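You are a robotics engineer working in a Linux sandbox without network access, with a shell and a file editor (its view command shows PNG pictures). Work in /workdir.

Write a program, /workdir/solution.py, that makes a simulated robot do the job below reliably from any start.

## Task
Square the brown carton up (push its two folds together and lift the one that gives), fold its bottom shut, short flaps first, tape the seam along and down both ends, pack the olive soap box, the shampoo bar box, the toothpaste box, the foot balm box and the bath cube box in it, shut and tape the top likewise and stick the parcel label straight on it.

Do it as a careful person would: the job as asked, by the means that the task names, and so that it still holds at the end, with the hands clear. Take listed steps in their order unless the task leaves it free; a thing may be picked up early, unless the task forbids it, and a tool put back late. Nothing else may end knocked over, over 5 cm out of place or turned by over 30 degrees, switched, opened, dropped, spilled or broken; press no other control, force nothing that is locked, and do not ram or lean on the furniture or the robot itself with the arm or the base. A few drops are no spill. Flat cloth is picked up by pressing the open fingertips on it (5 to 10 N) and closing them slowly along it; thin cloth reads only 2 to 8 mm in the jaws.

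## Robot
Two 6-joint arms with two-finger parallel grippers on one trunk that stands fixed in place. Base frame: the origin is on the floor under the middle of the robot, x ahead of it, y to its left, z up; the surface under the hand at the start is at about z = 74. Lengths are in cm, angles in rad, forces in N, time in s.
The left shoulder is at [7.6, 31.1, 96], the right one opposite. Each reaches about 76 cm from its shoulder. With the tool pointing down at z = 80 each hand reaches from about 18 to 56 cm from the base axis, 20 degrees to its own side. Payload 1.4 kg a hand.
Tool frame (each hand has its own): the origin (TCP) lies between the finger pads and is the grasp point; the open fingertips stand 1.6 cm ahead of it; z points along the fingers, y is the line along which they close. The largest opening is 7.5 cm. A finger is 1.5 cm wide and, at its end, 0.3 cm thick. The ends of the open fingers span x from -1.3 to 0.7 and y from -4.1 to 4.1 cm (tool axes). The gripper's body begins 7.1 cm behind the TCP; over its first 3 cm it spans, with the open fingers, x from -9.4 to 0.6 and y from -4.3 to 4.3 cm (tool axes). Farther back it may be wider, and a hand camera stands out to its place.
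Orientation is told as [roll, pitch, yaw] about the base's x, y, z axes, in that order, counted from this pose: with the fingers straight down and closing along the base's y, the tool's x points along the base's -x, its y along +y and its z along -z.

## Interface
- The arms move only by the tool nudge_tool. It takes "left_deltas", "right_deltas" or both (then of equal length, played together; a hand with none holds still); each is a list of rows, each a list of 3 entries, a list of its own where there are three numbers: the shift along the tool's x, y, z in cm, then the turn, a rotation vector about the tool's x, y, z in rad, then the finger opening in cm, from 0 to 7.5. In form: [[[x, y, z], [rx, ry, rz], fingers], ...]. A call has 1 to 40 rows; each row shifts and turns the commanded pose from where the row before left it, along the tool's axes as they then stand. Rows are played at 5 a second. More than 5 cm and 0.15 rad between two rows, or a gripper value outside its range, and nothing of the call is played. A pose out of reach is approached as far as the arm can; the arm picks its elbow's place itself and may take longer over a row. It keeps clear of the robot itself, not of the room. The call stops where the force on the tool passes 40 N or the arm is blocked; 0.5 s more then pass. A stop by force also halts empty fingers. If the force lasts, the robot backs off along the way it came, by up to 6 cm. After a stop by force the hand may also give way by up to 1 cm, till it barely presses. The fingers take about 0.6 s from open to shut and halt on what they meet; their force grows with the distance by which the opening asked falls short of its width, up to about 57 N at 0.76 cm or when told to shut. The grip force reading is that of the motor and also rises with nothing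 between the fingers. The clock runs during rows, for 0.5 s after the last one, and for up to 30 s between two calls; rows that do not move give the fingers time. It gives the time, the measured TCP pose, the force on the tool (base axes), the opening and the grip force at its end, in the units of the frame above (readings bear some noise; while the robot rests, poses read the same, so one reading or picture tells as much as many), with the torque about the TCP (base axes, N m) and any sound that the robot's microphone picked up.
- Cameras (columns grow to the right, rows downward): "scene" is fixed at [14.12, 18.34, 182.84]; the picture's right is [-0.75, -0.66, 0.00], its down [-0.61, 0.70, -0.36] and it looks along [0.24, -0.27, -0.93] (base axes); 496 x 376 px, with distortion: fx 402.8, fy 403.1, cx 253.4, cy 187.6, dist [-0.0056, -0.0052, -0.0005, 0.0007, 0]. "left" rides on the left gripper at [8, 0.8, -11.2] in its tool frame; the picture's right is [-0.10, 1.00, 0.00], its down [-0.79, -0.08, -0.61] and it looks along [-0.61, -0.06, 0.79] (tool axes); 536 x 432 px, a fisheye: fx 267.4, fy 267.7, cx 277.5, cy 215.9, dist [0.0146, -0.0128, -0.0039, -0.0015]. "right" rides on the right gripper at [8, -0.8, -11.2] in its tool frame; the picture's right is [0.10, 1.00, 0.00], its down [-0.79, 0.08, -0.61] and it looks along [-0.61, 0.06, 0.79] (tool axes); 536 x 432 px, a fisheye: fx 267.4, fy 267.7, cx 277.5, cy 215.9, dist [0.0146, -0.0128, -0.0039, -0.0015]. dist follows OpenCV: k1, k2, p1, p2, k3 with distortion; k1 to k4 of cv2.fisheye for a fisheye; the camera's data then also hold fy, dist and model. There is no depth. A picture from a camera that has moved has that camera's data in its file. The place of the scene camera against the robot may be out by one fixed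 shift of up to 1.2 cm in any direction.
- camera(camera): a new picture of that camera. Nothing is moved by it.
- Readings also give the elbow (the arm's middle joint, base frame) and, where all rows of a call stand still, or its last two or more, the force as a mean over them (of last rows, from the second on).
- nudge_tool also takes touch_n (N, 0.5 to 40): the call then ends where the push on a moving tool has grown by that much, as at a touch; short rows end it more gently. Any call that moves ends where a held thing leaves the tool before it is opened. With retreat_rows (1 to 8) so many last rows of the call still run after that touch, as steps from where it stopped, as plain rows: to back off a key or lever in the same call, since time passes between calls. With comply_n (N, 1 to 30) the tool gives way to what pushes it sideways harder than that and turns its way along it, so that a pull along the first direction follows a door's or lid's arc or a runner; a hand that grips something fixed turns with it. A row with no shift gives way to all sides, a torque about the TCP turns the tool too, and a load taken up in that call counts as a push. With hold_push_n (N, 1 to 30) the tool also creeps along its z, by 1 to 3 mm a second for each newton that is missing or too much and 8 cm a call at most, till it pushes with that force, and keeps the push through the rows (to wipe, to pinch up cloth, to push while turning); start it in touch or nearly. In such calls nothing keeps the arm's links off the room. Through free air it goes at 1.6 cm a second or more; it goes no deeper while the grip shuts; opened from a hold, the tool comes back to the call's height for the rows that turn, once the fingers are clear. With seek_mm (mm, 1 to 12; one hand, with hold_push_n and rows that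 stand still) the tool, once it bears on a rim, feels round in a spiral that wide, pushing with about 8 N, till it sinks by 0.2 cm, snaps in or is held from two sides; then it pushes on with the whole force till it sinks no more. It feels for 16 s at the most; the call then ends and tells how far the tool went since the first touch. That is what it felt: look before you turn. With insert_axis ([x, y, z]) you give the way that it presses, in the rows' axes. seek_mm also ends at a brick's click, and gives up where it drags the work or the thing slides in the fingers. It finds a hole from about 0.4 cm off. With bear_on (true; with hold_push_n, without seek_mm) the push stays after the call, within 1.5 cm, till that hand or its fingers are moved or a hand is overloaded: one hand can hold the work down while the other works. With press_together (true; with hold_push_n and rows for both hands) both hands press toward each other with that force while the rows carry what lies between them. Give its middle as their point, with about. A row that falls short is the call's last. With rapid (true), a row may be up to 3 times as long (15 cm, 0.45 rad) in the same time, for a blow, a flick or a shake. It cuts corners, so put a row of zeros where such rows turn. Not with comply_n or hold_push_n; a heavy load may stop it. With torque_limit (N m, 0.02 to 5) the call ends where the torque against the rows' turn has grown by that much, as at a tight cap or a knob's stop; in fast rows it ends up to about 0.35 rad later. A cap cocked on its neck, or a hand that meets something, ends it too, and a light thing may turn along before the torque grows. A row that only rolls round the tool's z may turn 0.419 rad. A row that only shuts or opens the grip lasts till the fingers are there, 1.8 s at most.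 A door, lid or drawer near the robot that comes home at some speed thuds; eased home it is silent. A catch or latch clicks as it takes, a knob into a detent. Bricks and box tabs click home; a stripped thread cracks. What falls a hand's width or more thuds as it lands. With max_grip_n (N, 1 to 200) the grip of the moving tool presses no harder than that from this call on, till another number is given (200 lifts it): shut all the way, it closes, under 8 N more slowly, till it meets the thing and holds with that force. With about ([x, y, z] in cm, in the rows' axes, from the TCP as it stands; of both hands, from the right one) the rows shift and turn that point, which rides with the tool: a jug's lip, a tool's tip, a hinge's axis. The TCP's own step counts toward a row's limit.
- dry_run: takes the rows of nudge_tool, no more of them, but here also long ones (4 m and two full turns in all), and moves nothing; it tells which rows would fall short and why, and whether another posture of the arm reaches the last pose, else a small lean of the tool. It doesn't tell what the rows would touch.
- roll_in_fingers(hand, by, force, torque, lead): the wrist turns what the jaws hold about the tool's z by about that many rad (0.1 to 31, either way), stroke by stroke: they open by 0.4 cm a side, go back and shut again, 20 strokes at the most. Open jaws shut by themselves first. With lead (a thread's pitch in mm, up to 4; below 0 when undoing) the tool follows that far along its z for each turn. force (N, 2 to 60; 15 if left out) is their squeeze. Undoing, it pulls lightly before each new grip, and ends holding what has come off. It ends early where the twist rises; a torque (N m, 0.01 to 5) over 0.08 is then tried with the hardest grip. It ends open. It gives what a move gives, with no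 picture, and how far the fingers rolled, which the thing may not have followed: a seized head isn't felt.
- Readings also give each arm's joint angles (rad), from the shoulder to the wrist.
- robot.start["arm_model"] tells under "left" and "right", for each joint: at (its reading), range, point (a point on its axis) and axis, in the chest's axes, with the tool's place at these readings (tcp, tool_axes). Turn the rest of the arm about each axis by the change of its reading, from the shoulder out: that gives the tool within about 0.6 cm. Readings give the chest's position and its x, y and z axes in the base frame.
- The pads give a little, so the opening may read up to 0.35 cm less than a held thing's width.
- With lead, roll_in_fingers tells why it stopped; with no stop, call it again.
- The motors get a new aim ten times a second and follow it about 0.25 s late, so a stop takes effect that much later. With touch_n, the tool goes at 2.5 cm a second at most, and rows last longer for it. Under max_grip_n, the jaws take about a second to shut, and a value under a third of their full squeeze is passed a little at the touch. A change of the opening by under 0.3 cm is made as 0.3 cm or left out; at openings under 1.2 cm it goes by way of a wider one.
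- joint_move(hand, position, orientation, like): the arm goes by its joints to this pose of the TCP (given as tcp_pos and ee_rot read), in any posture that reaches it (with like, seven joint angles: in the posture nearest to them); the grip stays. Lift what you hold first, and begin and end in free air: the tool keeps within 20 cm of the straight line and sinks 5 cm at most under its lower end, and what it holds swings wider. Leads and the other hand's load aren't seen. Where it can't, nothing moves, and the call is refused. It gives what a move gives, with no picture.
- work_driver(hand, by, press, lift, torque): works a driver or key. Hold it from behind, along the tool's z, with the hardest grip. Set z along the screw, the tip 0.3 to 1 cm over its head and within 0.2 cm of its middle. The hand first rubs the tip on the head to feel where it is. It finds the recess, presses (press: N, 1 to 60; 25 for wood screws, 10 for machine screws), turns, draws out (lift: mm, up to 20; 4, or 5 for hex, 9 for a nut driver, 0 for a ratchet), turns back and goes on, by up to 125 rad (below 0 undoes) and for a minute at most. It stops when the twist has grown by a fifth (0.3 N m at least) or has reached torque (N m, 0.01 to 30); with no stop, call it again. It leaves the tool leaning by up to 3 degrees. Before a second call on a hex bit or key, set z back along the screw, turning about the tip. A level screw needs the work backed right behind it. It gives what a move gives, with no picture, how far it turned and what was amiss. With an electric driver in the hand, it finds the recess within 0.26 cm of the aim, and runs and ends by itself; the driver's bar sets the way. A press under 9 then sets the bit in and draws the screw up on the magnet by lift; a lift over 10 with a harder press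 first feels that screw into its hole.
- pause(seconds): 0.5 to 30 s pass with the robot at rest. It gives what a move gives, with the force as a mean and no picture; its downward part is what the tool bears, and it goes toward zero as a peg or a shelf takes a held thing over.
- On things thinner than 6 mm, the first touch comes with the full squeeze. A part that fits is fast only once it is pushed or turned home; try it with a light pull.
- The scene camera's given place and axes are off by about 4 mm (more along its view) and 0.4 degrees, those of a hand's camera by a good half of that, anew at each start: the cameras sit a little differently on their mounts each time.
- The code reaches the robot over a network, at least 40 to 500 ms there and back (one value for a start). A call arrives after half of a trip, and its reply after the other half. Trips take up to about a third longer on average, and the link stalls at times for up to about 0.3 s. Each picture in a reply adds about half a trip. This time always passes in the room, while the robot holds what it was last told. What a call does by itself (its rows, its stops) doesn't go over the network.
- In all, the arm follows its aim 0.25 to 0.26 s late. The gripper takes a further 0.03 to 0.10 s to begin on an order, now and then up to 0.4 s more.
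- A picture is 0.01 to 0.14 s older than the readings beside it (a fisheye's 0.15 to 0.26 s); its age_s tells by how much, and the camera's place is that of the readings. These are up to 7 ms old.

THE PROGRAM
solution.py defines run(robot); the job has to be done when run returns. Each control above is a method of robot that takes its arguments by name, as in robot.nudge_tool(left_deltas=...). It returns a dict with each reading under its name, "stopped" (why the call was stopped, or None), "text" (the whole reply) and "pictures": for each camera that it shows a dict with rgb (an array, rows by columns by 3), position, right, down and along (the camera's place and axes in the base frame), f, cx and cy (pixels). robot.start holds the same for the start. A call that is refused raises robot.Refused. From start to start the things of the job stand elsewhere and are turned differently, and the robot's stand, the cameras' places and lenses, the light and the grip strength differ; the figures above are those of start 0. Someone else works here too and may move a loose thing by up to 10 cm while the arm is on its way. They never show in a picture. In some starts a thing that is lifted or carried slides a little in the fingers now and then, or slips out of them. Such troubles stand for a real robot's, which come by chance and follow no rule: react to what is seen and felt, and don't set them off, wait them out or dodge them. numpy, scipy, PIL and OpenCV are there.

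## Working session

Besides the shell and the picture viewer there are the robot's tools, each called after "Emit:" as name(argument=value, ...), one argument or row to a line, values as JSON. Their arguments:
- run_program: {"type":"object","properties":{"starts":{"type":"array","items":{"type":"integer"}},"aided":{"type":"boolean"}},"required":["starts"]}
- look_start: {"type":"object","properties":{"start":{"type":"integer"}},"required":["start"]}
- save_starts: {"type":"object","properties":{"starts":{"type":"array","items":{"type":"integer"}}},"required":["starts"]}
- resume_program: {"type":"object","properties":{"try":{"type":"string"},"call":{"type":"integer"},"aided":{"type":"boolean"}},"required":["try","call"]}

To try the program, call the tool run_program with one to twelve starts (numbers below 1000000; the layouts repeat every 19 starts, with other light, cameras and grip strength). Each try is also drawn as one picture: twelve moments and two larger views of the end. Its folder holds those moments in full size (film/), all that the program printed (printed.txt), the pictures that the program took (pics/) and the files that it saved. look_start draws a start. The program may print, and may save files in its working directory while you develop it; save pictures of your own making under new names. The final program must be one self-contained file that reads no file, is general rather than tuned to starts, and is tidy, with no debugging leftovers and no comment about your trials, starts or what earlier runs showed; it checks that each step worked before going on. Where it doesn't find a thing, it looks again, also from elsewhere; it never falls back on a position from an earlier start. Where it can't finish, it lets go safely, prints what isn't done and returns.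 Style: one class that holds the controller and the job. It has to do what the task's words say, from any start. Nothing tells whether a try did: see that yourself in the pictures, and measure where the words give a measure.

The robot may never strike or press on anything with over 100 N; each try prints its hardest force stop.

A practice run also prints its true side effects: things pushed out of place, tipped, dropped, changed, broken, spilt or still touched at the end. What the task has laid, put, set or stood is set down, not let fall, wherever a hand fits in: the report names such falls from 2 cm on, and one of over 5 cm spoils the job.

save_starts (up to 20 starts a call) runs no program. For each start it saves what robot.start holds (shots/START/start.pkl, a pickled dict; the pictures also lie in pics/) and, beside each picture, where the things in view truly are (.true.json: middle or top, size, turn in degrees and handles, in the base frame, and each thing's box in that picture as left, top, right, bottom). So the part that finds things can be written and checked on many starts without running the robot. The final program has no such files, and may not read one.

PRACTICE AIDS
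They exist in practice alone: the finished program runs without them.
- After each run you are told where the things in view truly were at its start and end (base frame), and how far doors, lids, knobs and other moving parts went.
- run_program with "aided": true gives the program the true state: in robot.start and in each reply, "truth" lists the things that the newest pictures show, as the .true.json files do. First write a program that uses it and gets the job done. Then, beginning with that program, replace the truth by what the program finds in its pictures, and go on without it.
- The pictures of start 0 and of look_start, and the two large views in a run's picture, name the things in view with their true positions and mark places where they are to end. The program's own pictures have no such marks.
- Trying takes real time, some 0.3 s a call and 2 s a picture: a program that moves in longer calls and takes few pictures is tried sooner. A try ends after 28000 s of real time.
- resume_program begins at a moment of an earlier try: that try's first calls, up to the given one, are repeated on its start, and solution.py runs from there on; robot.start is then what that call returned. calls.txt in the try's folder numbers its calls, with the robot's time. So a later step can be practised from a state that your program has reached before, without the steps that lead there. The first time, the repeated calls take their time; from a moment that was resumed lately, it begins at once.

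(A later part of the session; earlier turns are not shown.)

```bash
cd /workdir && ls && ls src w && wc -l src/*.py
```

```text
build.py
pics
runs
shots
solution.py
src
start0
w
src:
a_head.py
c_motion.py
dev.py
e_job.py
f_flaps.py
g_boxes.py

w:
all0.png
all1.png
base.py
board.png
cam.py
dev.py
dry.py
e1.py
e10.py
e11.py
e12.py
e13.py
e14.py
e15.py
e16.py
e17.py
e18.py
e19.py
e2.py
e20.py
e21.py
e22.py
e23.py
e24.py
e25.py
e26.py
e27.py
e28.py
e29.py
e3.py
e30.py
e31.py
e32.py
e33.py
e34.py
e35.py
e4.py
e5.py
e6.py
e7.py
e8.py
e9.py
gun.py
kin.py
look.py
m.png
m2.png
mont.py
off.py
r0.png
s0.png
s1.py
s10.py
s2.py
s3.py
s4.py
s5.py
s6.py
s7.py
s8.py
s9.py
src_old
t1.py
t2.py
t3.py
t4.py
t5.py
  235 src/a_head.py
  320 src/c_motion.py
  159 src/dev.py
  224 src/e_job.py
  248 src/f_flaps.py
  113 src/g_boxes.py
 1299 total
```

```bash
cd /workdir && cat src/a_head.py
```

```text
"""Makes up a flat carton, tapes its bottom, packs five boxes, tapes its top and labels it."""
import itertools
import re
from collections import namedtuple

import cv2
import numpy as np
from scipy import ndimage
from scipy.optimize import least_squares, minimize
from scipy.spatial.transform import Rotation

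# ---- the robot (cm, N, rad; angles whose names end in _deg or that go to `turned` are degrees) ----
UP = np.array([0.0, 0.0, 1.0])
AHEAD = np.array([1.0, 0.0, 0.0])
SIDE = {"left": 1.0, "right": -1.0}
OTHER = {"left": "right", "right": "left"}
TOOL_DOWN = np.diag([-1.0, 1.0, -1.0])
LIMITS = np.array([[-2.58, 3.01], [-1.53, 2.05], [0.04, 3.05], [-1.53, 1.53], [0.04, 3.10], [-2.05, 2.05]])
STIFFNESS = np.array([80.0, 80.0, 80.0, 10.0, 10.0, 10.0]) * 100  # N cm / rad
PARKED = np.array([-1.25, -0.1, 1.5, 1.35, 1.57, 0.0])
TIP = np.array([-0.25, 0.0, 1.6])  # between the fingertips, tool axes
TABLE = 74.0

# A tool pose with the finger opening, and the force that the tool is to put on things at its point `at`.
Aim = namedtuple("Aim", "p R gap push at", defaults=(None,) * 5)
Block = namedtuple("Block", "centre R half")
Load = namedtuple("Load", "balls centre weight")
# The carton: the middle of its walls; axes along its length, its width and up to the flaps that are next to be shut;
# the angle between its walls; whether the other end is shut; how far the next flaps are bent in, side by side.
Tube = namedtuple("Tube", "centre R shear shut flaps")

# ---- the things ----
LONG, WIDE, FLAP, CARD = 11.5, 8.0, 8.0, 0.35  # the carton's half length and half width inside, a flap, the card
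HINGE = (4.7, 5.1)  # the creases of the short and the long flaps, from the middle of the walls
CARTON = ("carton", "walls", "short flaps", "long flaps")
BOXES = {"olive soap box": (8.2, 5.4, 3.0), "shampoo bar box": (5.8, 5.6, 3.0), "toothpaste box": (12.5, 3.6, 3.0),
         "foot balm box": (5.2, 5.0, 3.6), "bath cube box": (8.5, 4.6, 3.2)}
GUN_GRIP = np.array([-5.6, -1.66, -0.3])  # in the gun's axes: x to its nose, y to its roll, z off its side plate
GUN_ROLLER = np.array([14.15, -4.8, 0.0])
GUN_HALF = np.array([15.35, 6.25, 2.9])


class Trouble(Exception):
    """A step that could not be done."""


def unit(v):
    v = np.asarray(v, float)
    return v / np.linalg.norm(v, axis=-1, keepdims=True)


def turned(axis, degrees):
    return cv2.Rodrigues(unit(axis) * np.radians(degrees))[0]


def rotvec(R):
    return Rotation.from_matrix(R).as_rotvec()


def heading(degrees):
    return np.array([np.cos(np.radians(degrees)), np.sin(np.radians(degrees)), 0.0])


def bearing(v):
    return float(np.degrees(np.arctan2(v[1], v[0])))


def wrapped(degrees, period=360.0):
    return (degrees + period / 2) % period - period / 2


def frame(z, x):
    """Axes with this z, and x as near the given one as can be."""
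    z = unit(z)
    x = unit(np.asarray(x, float) - np.dot(x, z) * z)
    return np.column_stack([x, np.cross(z, x), z])


def leaning(toward, degrees, x):
    """Axes of a tool that points down, but by so many degrees toward a level direction."""
    return frame(unit(toward) * np.sin(np.radians(degrees)) - UP * np.cos(np.radians(degrees)), x)


def tilted(spin, forward, sideways, ahead=AHEAD):
    """Axes of a tool with its x spun from a level direction, that points so far along it and to the left of it."""
    down = frame(-UP, turned(UP, spin) @ ahead)
    return turned(ahead, sideways) @ turned(np.cross(ahead, UP), forward) @ down


def blended(a, b, t):
    return a @ cv2.Rodrigues(rotvec(a.T @ b) * t)[0]


def graded(values, best=0.0, per=np.inf):
    """Values to choose from, each with a cost that grows away from the best."""
    return [(abs(value - best) / per, value) for value in values]


def choices(*lists):
    return sorted(((sum(cost for cost, _ in pick), tuple(value for _, value in pick))
                   for pick in itertools.product(*lists)), key=lambda choice: choice[0])


FLAP_POSTURES = choices(graded(range(90, 271, 15), 180, 300), graded(range(0, 51, 10), 40, 50),
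                        graded(range(-45, 46, 15), 0, 60))


def fingertip(point, R, gap=None, push=None, at=TIP):
    """The aim that puts the tool's point `at` on `point`."""
    return Aim(np.asarray(point, float) - R @ at, R, gap, push, at)


def dot(a, b):
    return np.sum(a * b, axis=-1)


def inverse_kinematics(hand, p, R):
    """Joint angles for tool poses, and how far they are from any limit (below zero: out of reach)."""
    s = SIDE[hand]
    x, z = R[..., 0], R[..., 2]
    w = p - 4.4 * x - 16.62 * z - np.array([6.0, 30.0 * s, 96.0])
    swing = np.arctan2(w[..., 1], w[..., 0])
    out = np.stack([np.cos(swing), np.sin(swing), 0 * swing], -1)
    pitch = (np.arctan2(dot(z, out), z[..., 2]) + np.pi / 2) % (2 * np.pi) - np.pi / 2
    r = dot(w, out) - 2.0 - 7.4 * np.sin(pitch)
    h = w[..., 2] - 7.4 * np.cos(pitch)
    upper, fore, crank = 26.4, np.hypot(6.0, 24.5), np.arctan2(6.0, 24.5)
    span = np.hypot(r, h)
    bend = np.arccos(np.clip((span ** 2 - upper ** 2 - fore ** 2) / (2 * upper * fore), -1, 1))
    shoulder = np.arctan2(r, h) - np.arctan2(fore * np.sin(bend), upper + fore * np.cos(bend))
    across = np.cos(pitch)[..., None] * out - np.sin(pitch)[..., None] * UP
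    q = np.stack([-s * swing, shoulder, bend + crank, pitch - shoulder - bend - crank,
                  np.arccos(np.clip(-s * dot(z, np.cross(UP, out)), -1, 1)),
                  -s * np.arctan2(dot(np.cross(across, x), z), dot(across, x))], -1)
    margin = np.minimum(q - LIMITS[:, 0], LIMITS[:, 1] - q).min(-1)
    return q, np.minimum(margin, np.minimum((upper + fore - span) / 10, np.sin(q[..., 4]) - 0.12))


def chain(hand, q):
    """Points and axes of the six joints, and the tool's pose, for joint angles."""
    s = SIDE[hand]
    q = np.asarray(q, float)[..., None]
    swing = -s * q[..., 0, :]
    out = np.concatenate([np.cos(swing), np.sin(swing), 0 * swing], -1)
    side = np.cross(UP, out)

    def along(angle):
        return np.sin(angle) * out + np.cos(angle) * UP

    fore = q[..., 1, :] + q[..., 2, :]
    pitch = fore + q[..., 3, :]
    base = np.array([6.0, 30.0 * s, 96.0]) + 0 * out
    shoulder = base + 2 * out
    elbow = shoulder + 26.4 * along(q[..., 1, :])
    knuckle = elbow + 24.5 * along(fore) - 6 * along(fore + np.pi / 2)
    wrist = knuckle + 7.4 * along(pitch)
    across = along(pitch + np.pi / 2)
    z = -s * np.cos(q[..., 4, :]) * side + np.sin(q[..., 4, :]) * along(pitch)
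    x = np.cos(q[..., 5, :]) * across - s * np.sin(q[..., 5, :]) * np.cross(z, across)
    points = np.stack([base, shoulder, elbow, knuckle, wrist, wrist], -2)
    axes = np.stack([-s * UP + 0 * out, side, side, side, -s * across, -s * z], -2)
    return points, axes, wrist + 4.4 * x + 16.62 * z, np.stack([x, np.cross(z, x), z], -1)


def joint_torques(hand, q, point, force):
    points, axes = chain(hand, q)[:2]
    return np.cross(axes, point - points) @ force


def hand_balls(gap):
    """The gripper with its camera as balls (x, y, z, radius) in tool axes."""
    balls = [(-4.4, 0, z, 3.0) for z in (-11.5, -14.5, -17.5)]
    balls += [(x, y, -8.0, 1.6) for x in (-7.9, -5.6, -3.2, -0.9) for y in (-3.3, -1.1, 1.1, 3.3)]
    balls += [(9.0, 0, -11.7, 2.0), (6.0, 0, -13.0, 1.0), (3.5, 0, -14.2, 1.0), (1.0, 0, -15.4, 1.0)]
    for z, back, thick in ((1.3, -1.1, 0.4), (0.2, -1.9, 0.7), (-1.0, -3.0, 1.0), (-2.4, -4.3, 1.5),
                           (-4.0, -5.9, 2.3), (-5.6, -8.6, 3.0)):
        r = thick / 2
        for x in np.linspace(back + r, 0.6 - r, 2 if z > 0 else 3):
            balls += [(x, side * (gap / 2 + r), z, r) for side in (-1, 1)]
    return np.array(balls)


def arm_balls(hand, q, tool):
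    """Centres and radii of balls that cover an arm and what is given in its tool axes."""
    points, axes, p, R = chain(hand, q)
    shoulder, elbow, knuckle, wrist = (points[..., k, :] for k in (1, 2, 3, 4))
    outward = SIDE[hand] * axes[..., 4, :]
    crank = np.cross(unit(knuckle - elbow), axes[..., 2, :])
    links = [(shoulder + (elbow - shoulder) * t, 4.5) for t in (0.4, 0.6, 0.8, 1.0)]
    links += [(elbow + (knuckle - elbow) * t + crank * 5 * (1 - t), 4.0) for t in (0.15, 0.35, 0.55, 0.7, 0.85, 1.0)]
    links += [(wrist, 3.7), (wrist + 4.0 * outward, 3.9), (wrist + 7.0 * outward, 3.9)]
    centres = np.concatenate([np.stack([c for c, _ in links], -2),
                              p[..., None, :] + tool[:, :3] @ np.swapaxes(R, -1, -2)], -2)
    return centres, np.concatenate([[r for _, r in links], tool[:, 3]])


def block_distance(block, points):
    beyond = np.abs((points - block.centre) @ block.R) - block.half
    return np.linalg.norm(np.maximum(beyond, 0), axis=-1) + np.minimum(beyond.max(-1), 0)

def side_of(tube, k):
    """The middle of a wall's upper crease, and the way out of the wall. Sides 0 and 2 are the carton's ends."""
    slant = heading(tube.shear)
    sign = 1 if k < 2 else -1
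    out = sign * (np.array([0.0, 1.0, 0.0]) if k % 2 else np.cross(slant, UP))
    middle = sign * (WIDE * slant if k % 2 else LONG * AHEAD) + out * CARD / 2
    return tube.centre + tube.R @ (middle + HINGE[k % 2] * UP), tube.R @ out


def flap_of(tube, k, bent=None, end=1):
    """A flap at the upper end (1) or the lower one (-1)."""
    crease, out = side_of(tube, k)
    axis = end * tube.R[:, 2]
    R = turned(np.cross(out, axis), tube.flaps[k] if bent is None else bent) @ frame(axis, out)
    crease = crease + (1 - end) * HINGE[k % 2] * axis
    return Block(crease + R[:, 2] * FLAP / 2, R, np.array([CARD / 2, (WIDE - CARD, LONG)[k % 2], FLAP / 2]))


def panels(tube):
    """The four walls, the four lower flaps and the four upper ones."""
    walls = [Block(crease - HINGE[k % 2] * tube.R[:, 2], frame(tube.R[:, 2], out),
                   np.array([CARD / 2, (WIDE, LONG)[k % 2], HINGE[k % 2]]))
             for k, (crease, out) in enumerate(side_of(tube, k) for k in range(4))]
    return walls + [flap_of(tube, k, 90 * tube.shut, -1) for k in range(4)] + [flap_of(tube, k) for k in range(4)]


def corners(blocks):
    signs = np.array(list(itertools.product((-1, 1), repeat=3)))
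    return np.vstack([block.centre + (signs * block.half) @ block.R.T for block in blocks])


def on_table(tube, lift=0.0):
    return tube._replace(centre=tube.centre + (TABLE + lift - corners(panels(tube))[:, 2].min()) * UP)
```

```bash
cd /workdir && cat src/c_motion.py
```

```text
class CartonPacker:
    """The controller of the two arms, and the job."""

    def __init__(self, robot):
        self.robot = robot
        self.last = robot.start
        self.random = np.random.default_rng(1)
        self.held = {hand: None for hand in SIDE}
        self.aim, self.sent = {}, {}
        for hand in SIDE:
            self.take_up(hand, float(self.last[hand + "_finger_gap"]))
        self.blocks = {"robot": [Block(np.array([0.0, 0.0, 80.0]), np.eye(3), np.array([15.0, 40.0, 10.0])),
                                 Block(np.array([-7.0, 0.0, 140.0]), np.eye(3), np.array([5.0, 5.0, 50.0]))]}
        self.start_job()

    # ---------------------------------------------------------------- moving the arms

    def pose(self, hand):
        """The tool's pose as it is read."""
        R = Rotation.from_euler("xyz", self.last[hand + "_ee_rot"]).as_matrix() @ TOOL_DOWN
        return np.array(self.last[hand + "_tcp_pos"], float), R

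    def point(self, hand, at=TIP):
        p, R = self.pose(hand)
        return p + R @ at

    def opening(self, hand):
        return float(self.last[hand + "_finger_gap"])

    def take_up(self, hand, gap):
        """Go on from where the hand stands."""
        self.aim[hand] = Aim(*self.pose(hand), gap, np.zeros(3), TIP)
        self.sent[hand] = self.command(hand, self.aim[hand])

    def command(self, hand, aim):
        """The pose to ask for, so that the soft joints give the aim under its push and the held weight."""
        load = self.held[hand]
        if not load and (aim.push is None or not np.any(aim.push)):
            return aim.p, aim.R
        q = inverse_kinematics(hand, aim.p, aim.R)[0]
        torque = np.zeros(6)
        if aim.push is not None:
            torque += joint_torques(hand, q, aim.p + aim.R @ (TIP if aim.at is None else aim.at), aim.push)
        if load:
            torque += joint_torques(hand, q, aim.p + aim.R @ load.centre, load.weight * UP)
        return chain(hand, q + torque / STIFFNESS)[2:]

    def felt(self, hand, at=TIP):
        """The force that the tool puts on things at its point `at`, from how far the joints have given."""
        p, R = self.pose(hand)
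        q = inverse_kinematics(hand, p, R)[0]
        torque = (inverse_kinematics(hand, *self.sent[hand])[0] - q) * STIFFNESS
        load = self.held[hand]
        if load:
            torque -= joint_torques(hand, q, p + R @ load.centre, load.weight * UP)
        trust = 1 / np.array([50.0, 50.0, 50.0, 8.0, 8.0, 8.0])
        levers = joint_torques(hand, q, p + R @ at, np.eye(3))
        return np.linalg.lstsq(levers * trust[:, None], torque * trust, rcond=None)[0]

    def completed(self, hand, path):
        """The path from the present aim on, with what each aim leaves open filled in."""
        full = [self.aim[hand]]
        for aim in [path] if isinstance(path, Aim) else path:
            before = full[-1]
            full.append(Aim(before.p if aim.p is None else np.asarray(aim.p, float),
                            before.R if aim.R is None else aim.R,
                            before.gap if aim.gap is None else aim.gap,
                            np.zeros(3) if aim.push is None else np.asarray(aim.push, float),
                            before.at if aim.at is None else aim.at))
        return full

    @staticmethod
    def between(a, b, t):
        R = blended(a.R, b.R, t)
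        point = (1 - t) * (a.p + a.R @ b.at) + t * (b.p + b.R @ b.at)
        return Aim(point - R @ b.at, R, b.gap, (1 - t) * a.push + t * b.push, b.at)

    def move(self, left=None, right=None, step=3.0, turn=0.11, rest=0, **options):
        """Takes one hand or both through their aims, leg by leg together."""
        paths = {hand: self.completed(hand, path) for hand, path in (("left", left), ("right", right))
                 if path is not None}
        legs = max(len(path) for path in paths.values()) - 1
        counts = np.ones(legs, int)
        for hand, path in paths.items():
            path += [path[-1]] * (legs + 1 - len(path))
            poses = [self.sent[hand]] + [self.command(hand, aim) for aim in path[1:]]
            for k, (a, b) in enumerate(zip(poses, poses[1:])):
                size = max(np.linalg.norm(b[0] - a[0]) / step, np.linalg.norm(rotvec(a[1].T @ b[1])) / turn)
                counts[k] = max(counts[k], int(np.ceil(size - 1e-6)))
        rows = {}
        for hand, path in paths.items():
            aims = [self.between(a, b, (k + 1) / n) for a, b, n in zip(path, path[1:], counts) for k in range(n)]
            rows[hand] = [(aim, self.command(hand, aim)) for aim in aims + [aims[-1]] * rest]
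            p, R = (np.array([pose[k] for _, pose in rows[hand]]) for k in (0, 1))
            if inverse_kinematics(hand, p, R)[1].min() < -0.005:
                raise Trouble(f"the {hand} arm does not reach far enough")
        for first in range(0, int(counts.sum()) + rest, 40):
            if self.play({hand: r[first:first + 40] for hand, r in rows.items()}, options):
                return False
        return True

    def play(self, rows, options):
        """One call of the robot. Tells whether it ended early."""
        deltas = {}
        for hand, steps in rows.items():
            p, R = self.sent[hand]
            deltas[hand + "_deltas"] = []
            for aim, (next_p, next_R) in steps:
                shift, twist = R.T @ (next_p - p), rotvec(R.T @ next_R)
                shift *= min(1.0, 4.95 / max(np.linalg.norm(shift), 1e-9))
                twist *= min(1.0, 0.149 / max(np.linalg.norm(twist), 1e-9))
                deltas[hand + "_deltas"].append([shift.tolist(), twist.tolist(), float(aim.gap)])
                p, R = p + R @ shift, R @ Rotation.from_rotvec(twist).as_matrix()
            self.aim[hand], self.sent[hand] = steps[-1][0], (p, R)
        self.last = self.robot.nudge_tool(**deltas, **options)
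        short = "out of reach" in self.last["text"]
        if short or self.last["stopped"]:
            for hand in rows:
                self.take_up(hand, self.aim[hand].gap)
        if short:
            raise Trouble("a move fell short: " + re.search(r".*out of reach.*", self.last["text"]).group())
        return bool(self.last["stopped"])

    def wait(self, seconds):
        self.last = self.robot.pause(seconds=seconds)

    def fingers(self, hand, gap, rest=3, **options):
        self.move(**{hand: self.aim[hand]._replace(gap=gap)}, rest=rest, **options)

    def shifted(self, hand, by, gap=None):
        """The present aim, shifted and without its push."""
        return Aim(self.aim[hand].p + by, self.aim[hand].R, gap)

    # ---------------------------------------------------------------- keeping clear of things

    def tool_balls(self, hand, gap=None):
        load = self.held[hand]
        if load:
            return np.vstack([hand_balls(self.opening(hand)), load.balls])
        return hand_balls(self.aim[hand].gap if gap is None else gap)

    def joints(self, hand):
        return inverse_kinematics(hand, self.aim[hand].p, self.aim[hand].R)[0]

    @staticmethod
    def joints_at(hand, aims):
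        return inverse_kinematics(hand, np.array([aim.p for aim in aims]), np.array([aim.R for aim in aims]))[0]

    def arms_apart(self, hand, q, other_q, gap=None, other_gap=None):
        mine, my_radii = arm_balls(hand, q, self.tool_balls(hand, gap))
        its, its_radii = arm_balls(OTHER[hand], other_q, self.tool_balls(OTHER[hand], other_gap))
        squares = (dot(mine, mine)[..., :, None] + dot(its, its)[..., None, :]
                   - 2 * mine @ np.swapaxes(its, -1, -2))
        return (np.sqrt(np.maximum(squares, 0)) - my_radii[:, None] - its_radii).min((-1, -2)) - 1.5

    def clearance(self, hand, q, gap=None, ignore=()):
        """The least distance of the arm at these joint angles from the table, the things and the robot."""
        centres, radii = arm_balls(hand, q, self.tool_balls(hand, gap))
        distance = np.full(centres.shape[:-1], 99.0) if "table" in ignore else centres[..., 2] - TABLE
        for name, blocks in self.blocks.items():
            if name not in ignore:
                for block in blocks:
                    distance = np.minimum(distance, block_distance(block, centres))
        least = (distance - radii).min(-1)
        own = np.linalg.norm(centres[..., 13:, None, :] - centres[..., None, :8, :], axis=-1)
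        least = np.minimum(least, (own - radii[13:, None] - radii[:8]).min((-1, -2)) + 1.0)
        if "arm" not in ignore:
            least = np.minimum(least, self.arms_apart(hand, q, self.joints(OTHER[hand]), gap))
        return least

    def rate(self, hand, aims, ignore=(), gap=None):
        """How well the arm reaches all these aims (rad), and how clear it keeps there (cm)."""
        p, R = np.array([aim.p for aim in aims]), np.array([aim.R for aim in aims])
        q, reach = inverse_kinematics(hand, p, R)
        reach = reach.min()
        if len(q) > 1 and np.abs(np.diff(q[:, 3:], axis=0)).max() > 2.0:
            reach = -1.0
        if reach < 0.02:
            return reach, -99.0
        if any(aim.push is not None for aim in aims):
            poses = [self.command(hand, aim) for aim in aims]
            reach = min(reach, inverse_kinematics(hand, *(np.array(x) for x in zip(*poses)))[1].min())
        return reach, self.clearance(hand, q, aims[0].gap if gap is None else gap, ignore).min()

    def ranked(self, hand, plan, options, ignore=(), need=0.3, enough=2.5, count=1):
        """The options whose aims, as `plan` gives them, cost least, are well reached and keep clear."""
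        found = []
        for cost, option in options:
            if len(found) == count and -cost <= found[-1][0]:
                break
            aims = plan(hand, *option)
            reach, clear = self.rate(hand, aims, ignore)
            if reach > 0.03 and clear >= need:
                found.append((-cost - 4 * max(0.25 - reach, 0) - 0.5 * max(enough - clear, 0), option, aims))
                found = sorted(found, key=lambda f: -f[0])[:count]
        return found

    def choose(self, hands, plan, options, what, **rules):
        """The best hand and option."""
        found = [(score, hand, option) for hand in hands
                 for score, option, _ in self.ranked(hand, plan, options, **rules)]
        if not found:
            raise Trouble(f"there is no way to {what}")
        print("   choose", what, [(round(f[0], 2), *f[1:]) for f in found])  #dbg
        return max(found, key=lambda f: f[0])[1:]

    def choose_pair(self, plan, options, what, ignore=(), count=12, **rules):
        """An option for each hand, such that the arms keep apart while they go through them together."""
        found = {hand: [(score, option, self.joints_at(hand, aims), aims[0].gap) for score, option, aims in
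                        self.ranked(hand, plan, options, (*ignore, "arm"), count=count, **rules)] for hand in SIDE}
        best, best_score = None, -np.inf
        for left, right in itertools.product(found["left"], found["right"]):
            if left[0] + right[0] > best_score:
                apart = self.arms_apart("left", left[2], right[2], left[3], right[3]).min()
                score = left[0] + right[0] - 0.5 * max(2.0 - apart, 0)
                if apart > 0 and score > best_score:
                    best, best_score = {"left": left[1], "right": right[1]}, score
        if not best:
            raise Trouble(f"there is no way to {what}")
        print("   pair", what, round(best_score, 2), best, [F(self.rate(h, plan(h, *best[h]), (*ignore, "arm")), 2) for h in SIDE])  #dbg
        return best

    def route(self, hand, goal, gap, ignore):
        """Joint angles of a free way from where the arm is to the goal."""
        start = self.joints(hand)
        at_ends = self.clearance(hand, np.array([start, goal]), gap, ignore)

        def line(a, b):
            return np.linspace(a, b, int(np.abs(b - a).max() / 0.04) + 2)

        def free(a, b):
            q = line(a, b)
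            off = np.abs(q[:, None] - np.array([start, goal])).max(-1)
            need = np.minimum(3.0, (at_ends - 0.3 + 4 * off).min(-1))
            return bool(np.all(self.clearance(hand, q, gap, ignore) >= need))

        if free(start, goal):
            return line(start, goal)
        low = np.maximum(LIMITS[:, 0] + 0.05, [-1.6, -0.9, 0.3, -9, 0.3, -9])
        high = np.minimum(LIMITS[:, 1] - 0.05, [1.3, 1.2, 2.4, 9, 2.8, 9])
        trees = [[(start, None)], [(goal, None)]]
        for k in range(1500):
            tree, facing = trees[k % 2], trees[1 - k % 2]
            target = self.random.uniform(low, high)
            if k % 4 < 2:
                near = tree[self.random.integers(len(tree))][0]
                target = np.clip(near + self.random.normal([0, -0.25, -0.1, 0.1, 0, 0], 0.25), low, high)
            parent = min(tree, key=lambda node: np.linalg.norm(node[0] - target))
            q = parent[0] + (target - parent[0]) * min(1.0, 0.7 / np.linalg.norm(target - parent[0]))
            if not free(parent[0], q):
                continue
            tree.append((q, parent))
            across = min(facing, key=lambda node: np.linalg.norm(node[0] - q))
            if free(q, across[0]):
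                halves = []
                for node in (tree[-1], across)[::1 if k % 2 == 0 else -1]:
                    halves.append([])
                    while node:
                        halves[-1].append(node[0])
                        node = node[1]
                way = np.vstack([line(a, b)[:-1] for a, b in itertools.pairwise(halves[0][::-1] + halves[1])] + [goal])
                for _ in range(30):
                    a, b = sorted(self.random.integers(len(way), size=2))
                    if b > a + 2 and free(way[a], way[b]):
                        way = np.vstack([way[:a], line(way[a], way[b]), way[b + 1:]])
                return way
        raise Trouble(f"the {hand} arm finds no free way")

    def paced(self, hand, way, count=None):
        """So many joint angles along a way that the tool goes evenly, a row each."""
        p, R = chain(hand, way)[2:]
        turns = np.linalg.norm(rotvec(np.swapaxes(R[:-1], 1, 2) @ R[1:]), axis=1)
        sizes = np.maximum.reduce([np.linalg.norm(np.diff(p, axis=0), axis=1) / 3.8, turns / 0.125,
                                   np.abs(np.diff(way, axis=0)).max(1) / 0.2])
        gone = np.concatenate([[0], np.cumsum(sizes + 1e-6)])
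        marks = np.linspace(0, gone[-1], (count or int(gone[-1]) + 1) + 1)[1:]
        return np.column_stack([np.interp(marks, gone, angles) for angles in way.T])

    def travel(self, left=None, right=None, ignore=(), rest=0):
        """Takes one hand or both through free air to their aims."""
        aims = {hand: self.completed(hand, aim)[-1] for hand, aim in (("left", left), ("right", right))
                if aim is not None}
        goals = {}
        for hand, aim in aims.items():
            goals[hand], reach = inverse_kinematics(hand, aim.p, aim.R)
            if reach < 0:
                raise Trouble(f"the {hand} arm does not reach far enough")
        gaps = {hand: max(aim.gap, self.aim[hand].gap) for hand, aim in aims.items()}
        both = len(aims) == 2
        ways = {hand: self.route(hand, goals[hand], gaps[hand], tuple(ignore) + ("arm",) * both) for hand in aims}
        count = max(len(self.paced(hand, way)) for hand, way in ways.items())
        ways = {hand: self.paced(hand, way, count) for hand, way in ways.items()}
        if both:
            apart = self.arms_apart("left", ways["left"], ways["right"])
            if apart.min() < min(3.0, apart[0] - 0.3, apart[-1] - 0.3):
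                order = sorted(aims, key=lambda h: -self.arms_apart(h, goals[h], self.joints(OTHER[h])))
                for hand in order:
                    self.travel(**{hand: aims[hand]}, ignore=ignore, rest=rest)
                return
        paths = {hand: [Aim(p, R, aims[hand].gap, None, np.zeros(3)) for p, R in zip(*chain(hand, way)[2:])]
                 for hand, way in ways.items()}
        if not self.move(**paths, step=4.9, turn=0.148, rest=rest):
            raise Trouble("an arm met something on its way")

    def park(self, *hands):
        self.travel(**{hand: Aim(*chain(hand, PARKED)[2:]) for hand in hands or SIDE})

    def look_from(self, hands, target, distances, azimuths, elevations, gap=None):
        """Brings a hand's camera to where it looks at a point, from so far, that side and so high."""
        def plan(hand, far, azimuth, elevation, roll):
            toward = -heading(azimuth) * np.cos(np.radians(elevation)) - UP * np.sin(np.radians(elevation))
            R = frame(toward, heading(azimuth + 90)) @ turned(UP, roll) @ turned([0, 1, 0], 17)
            return [fingertip(target - far * toward, R, gap, None, np.array([8.0, 0.8 * SIDE[hand], -11.2]))]

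        options = choices(*([(0.2 * k, value) for k, value in enumerate(values)]
                            for values in (distances, azimuths, elevations)), graded(range(0, 360, 45)))
        hand, option = self.choose(hands, plan, options, "look at a thing", need=1.5, enough=3.5)
        self.travel(**{hand: plan(hand, *option)[0]}, rest=2)
        return hand
```

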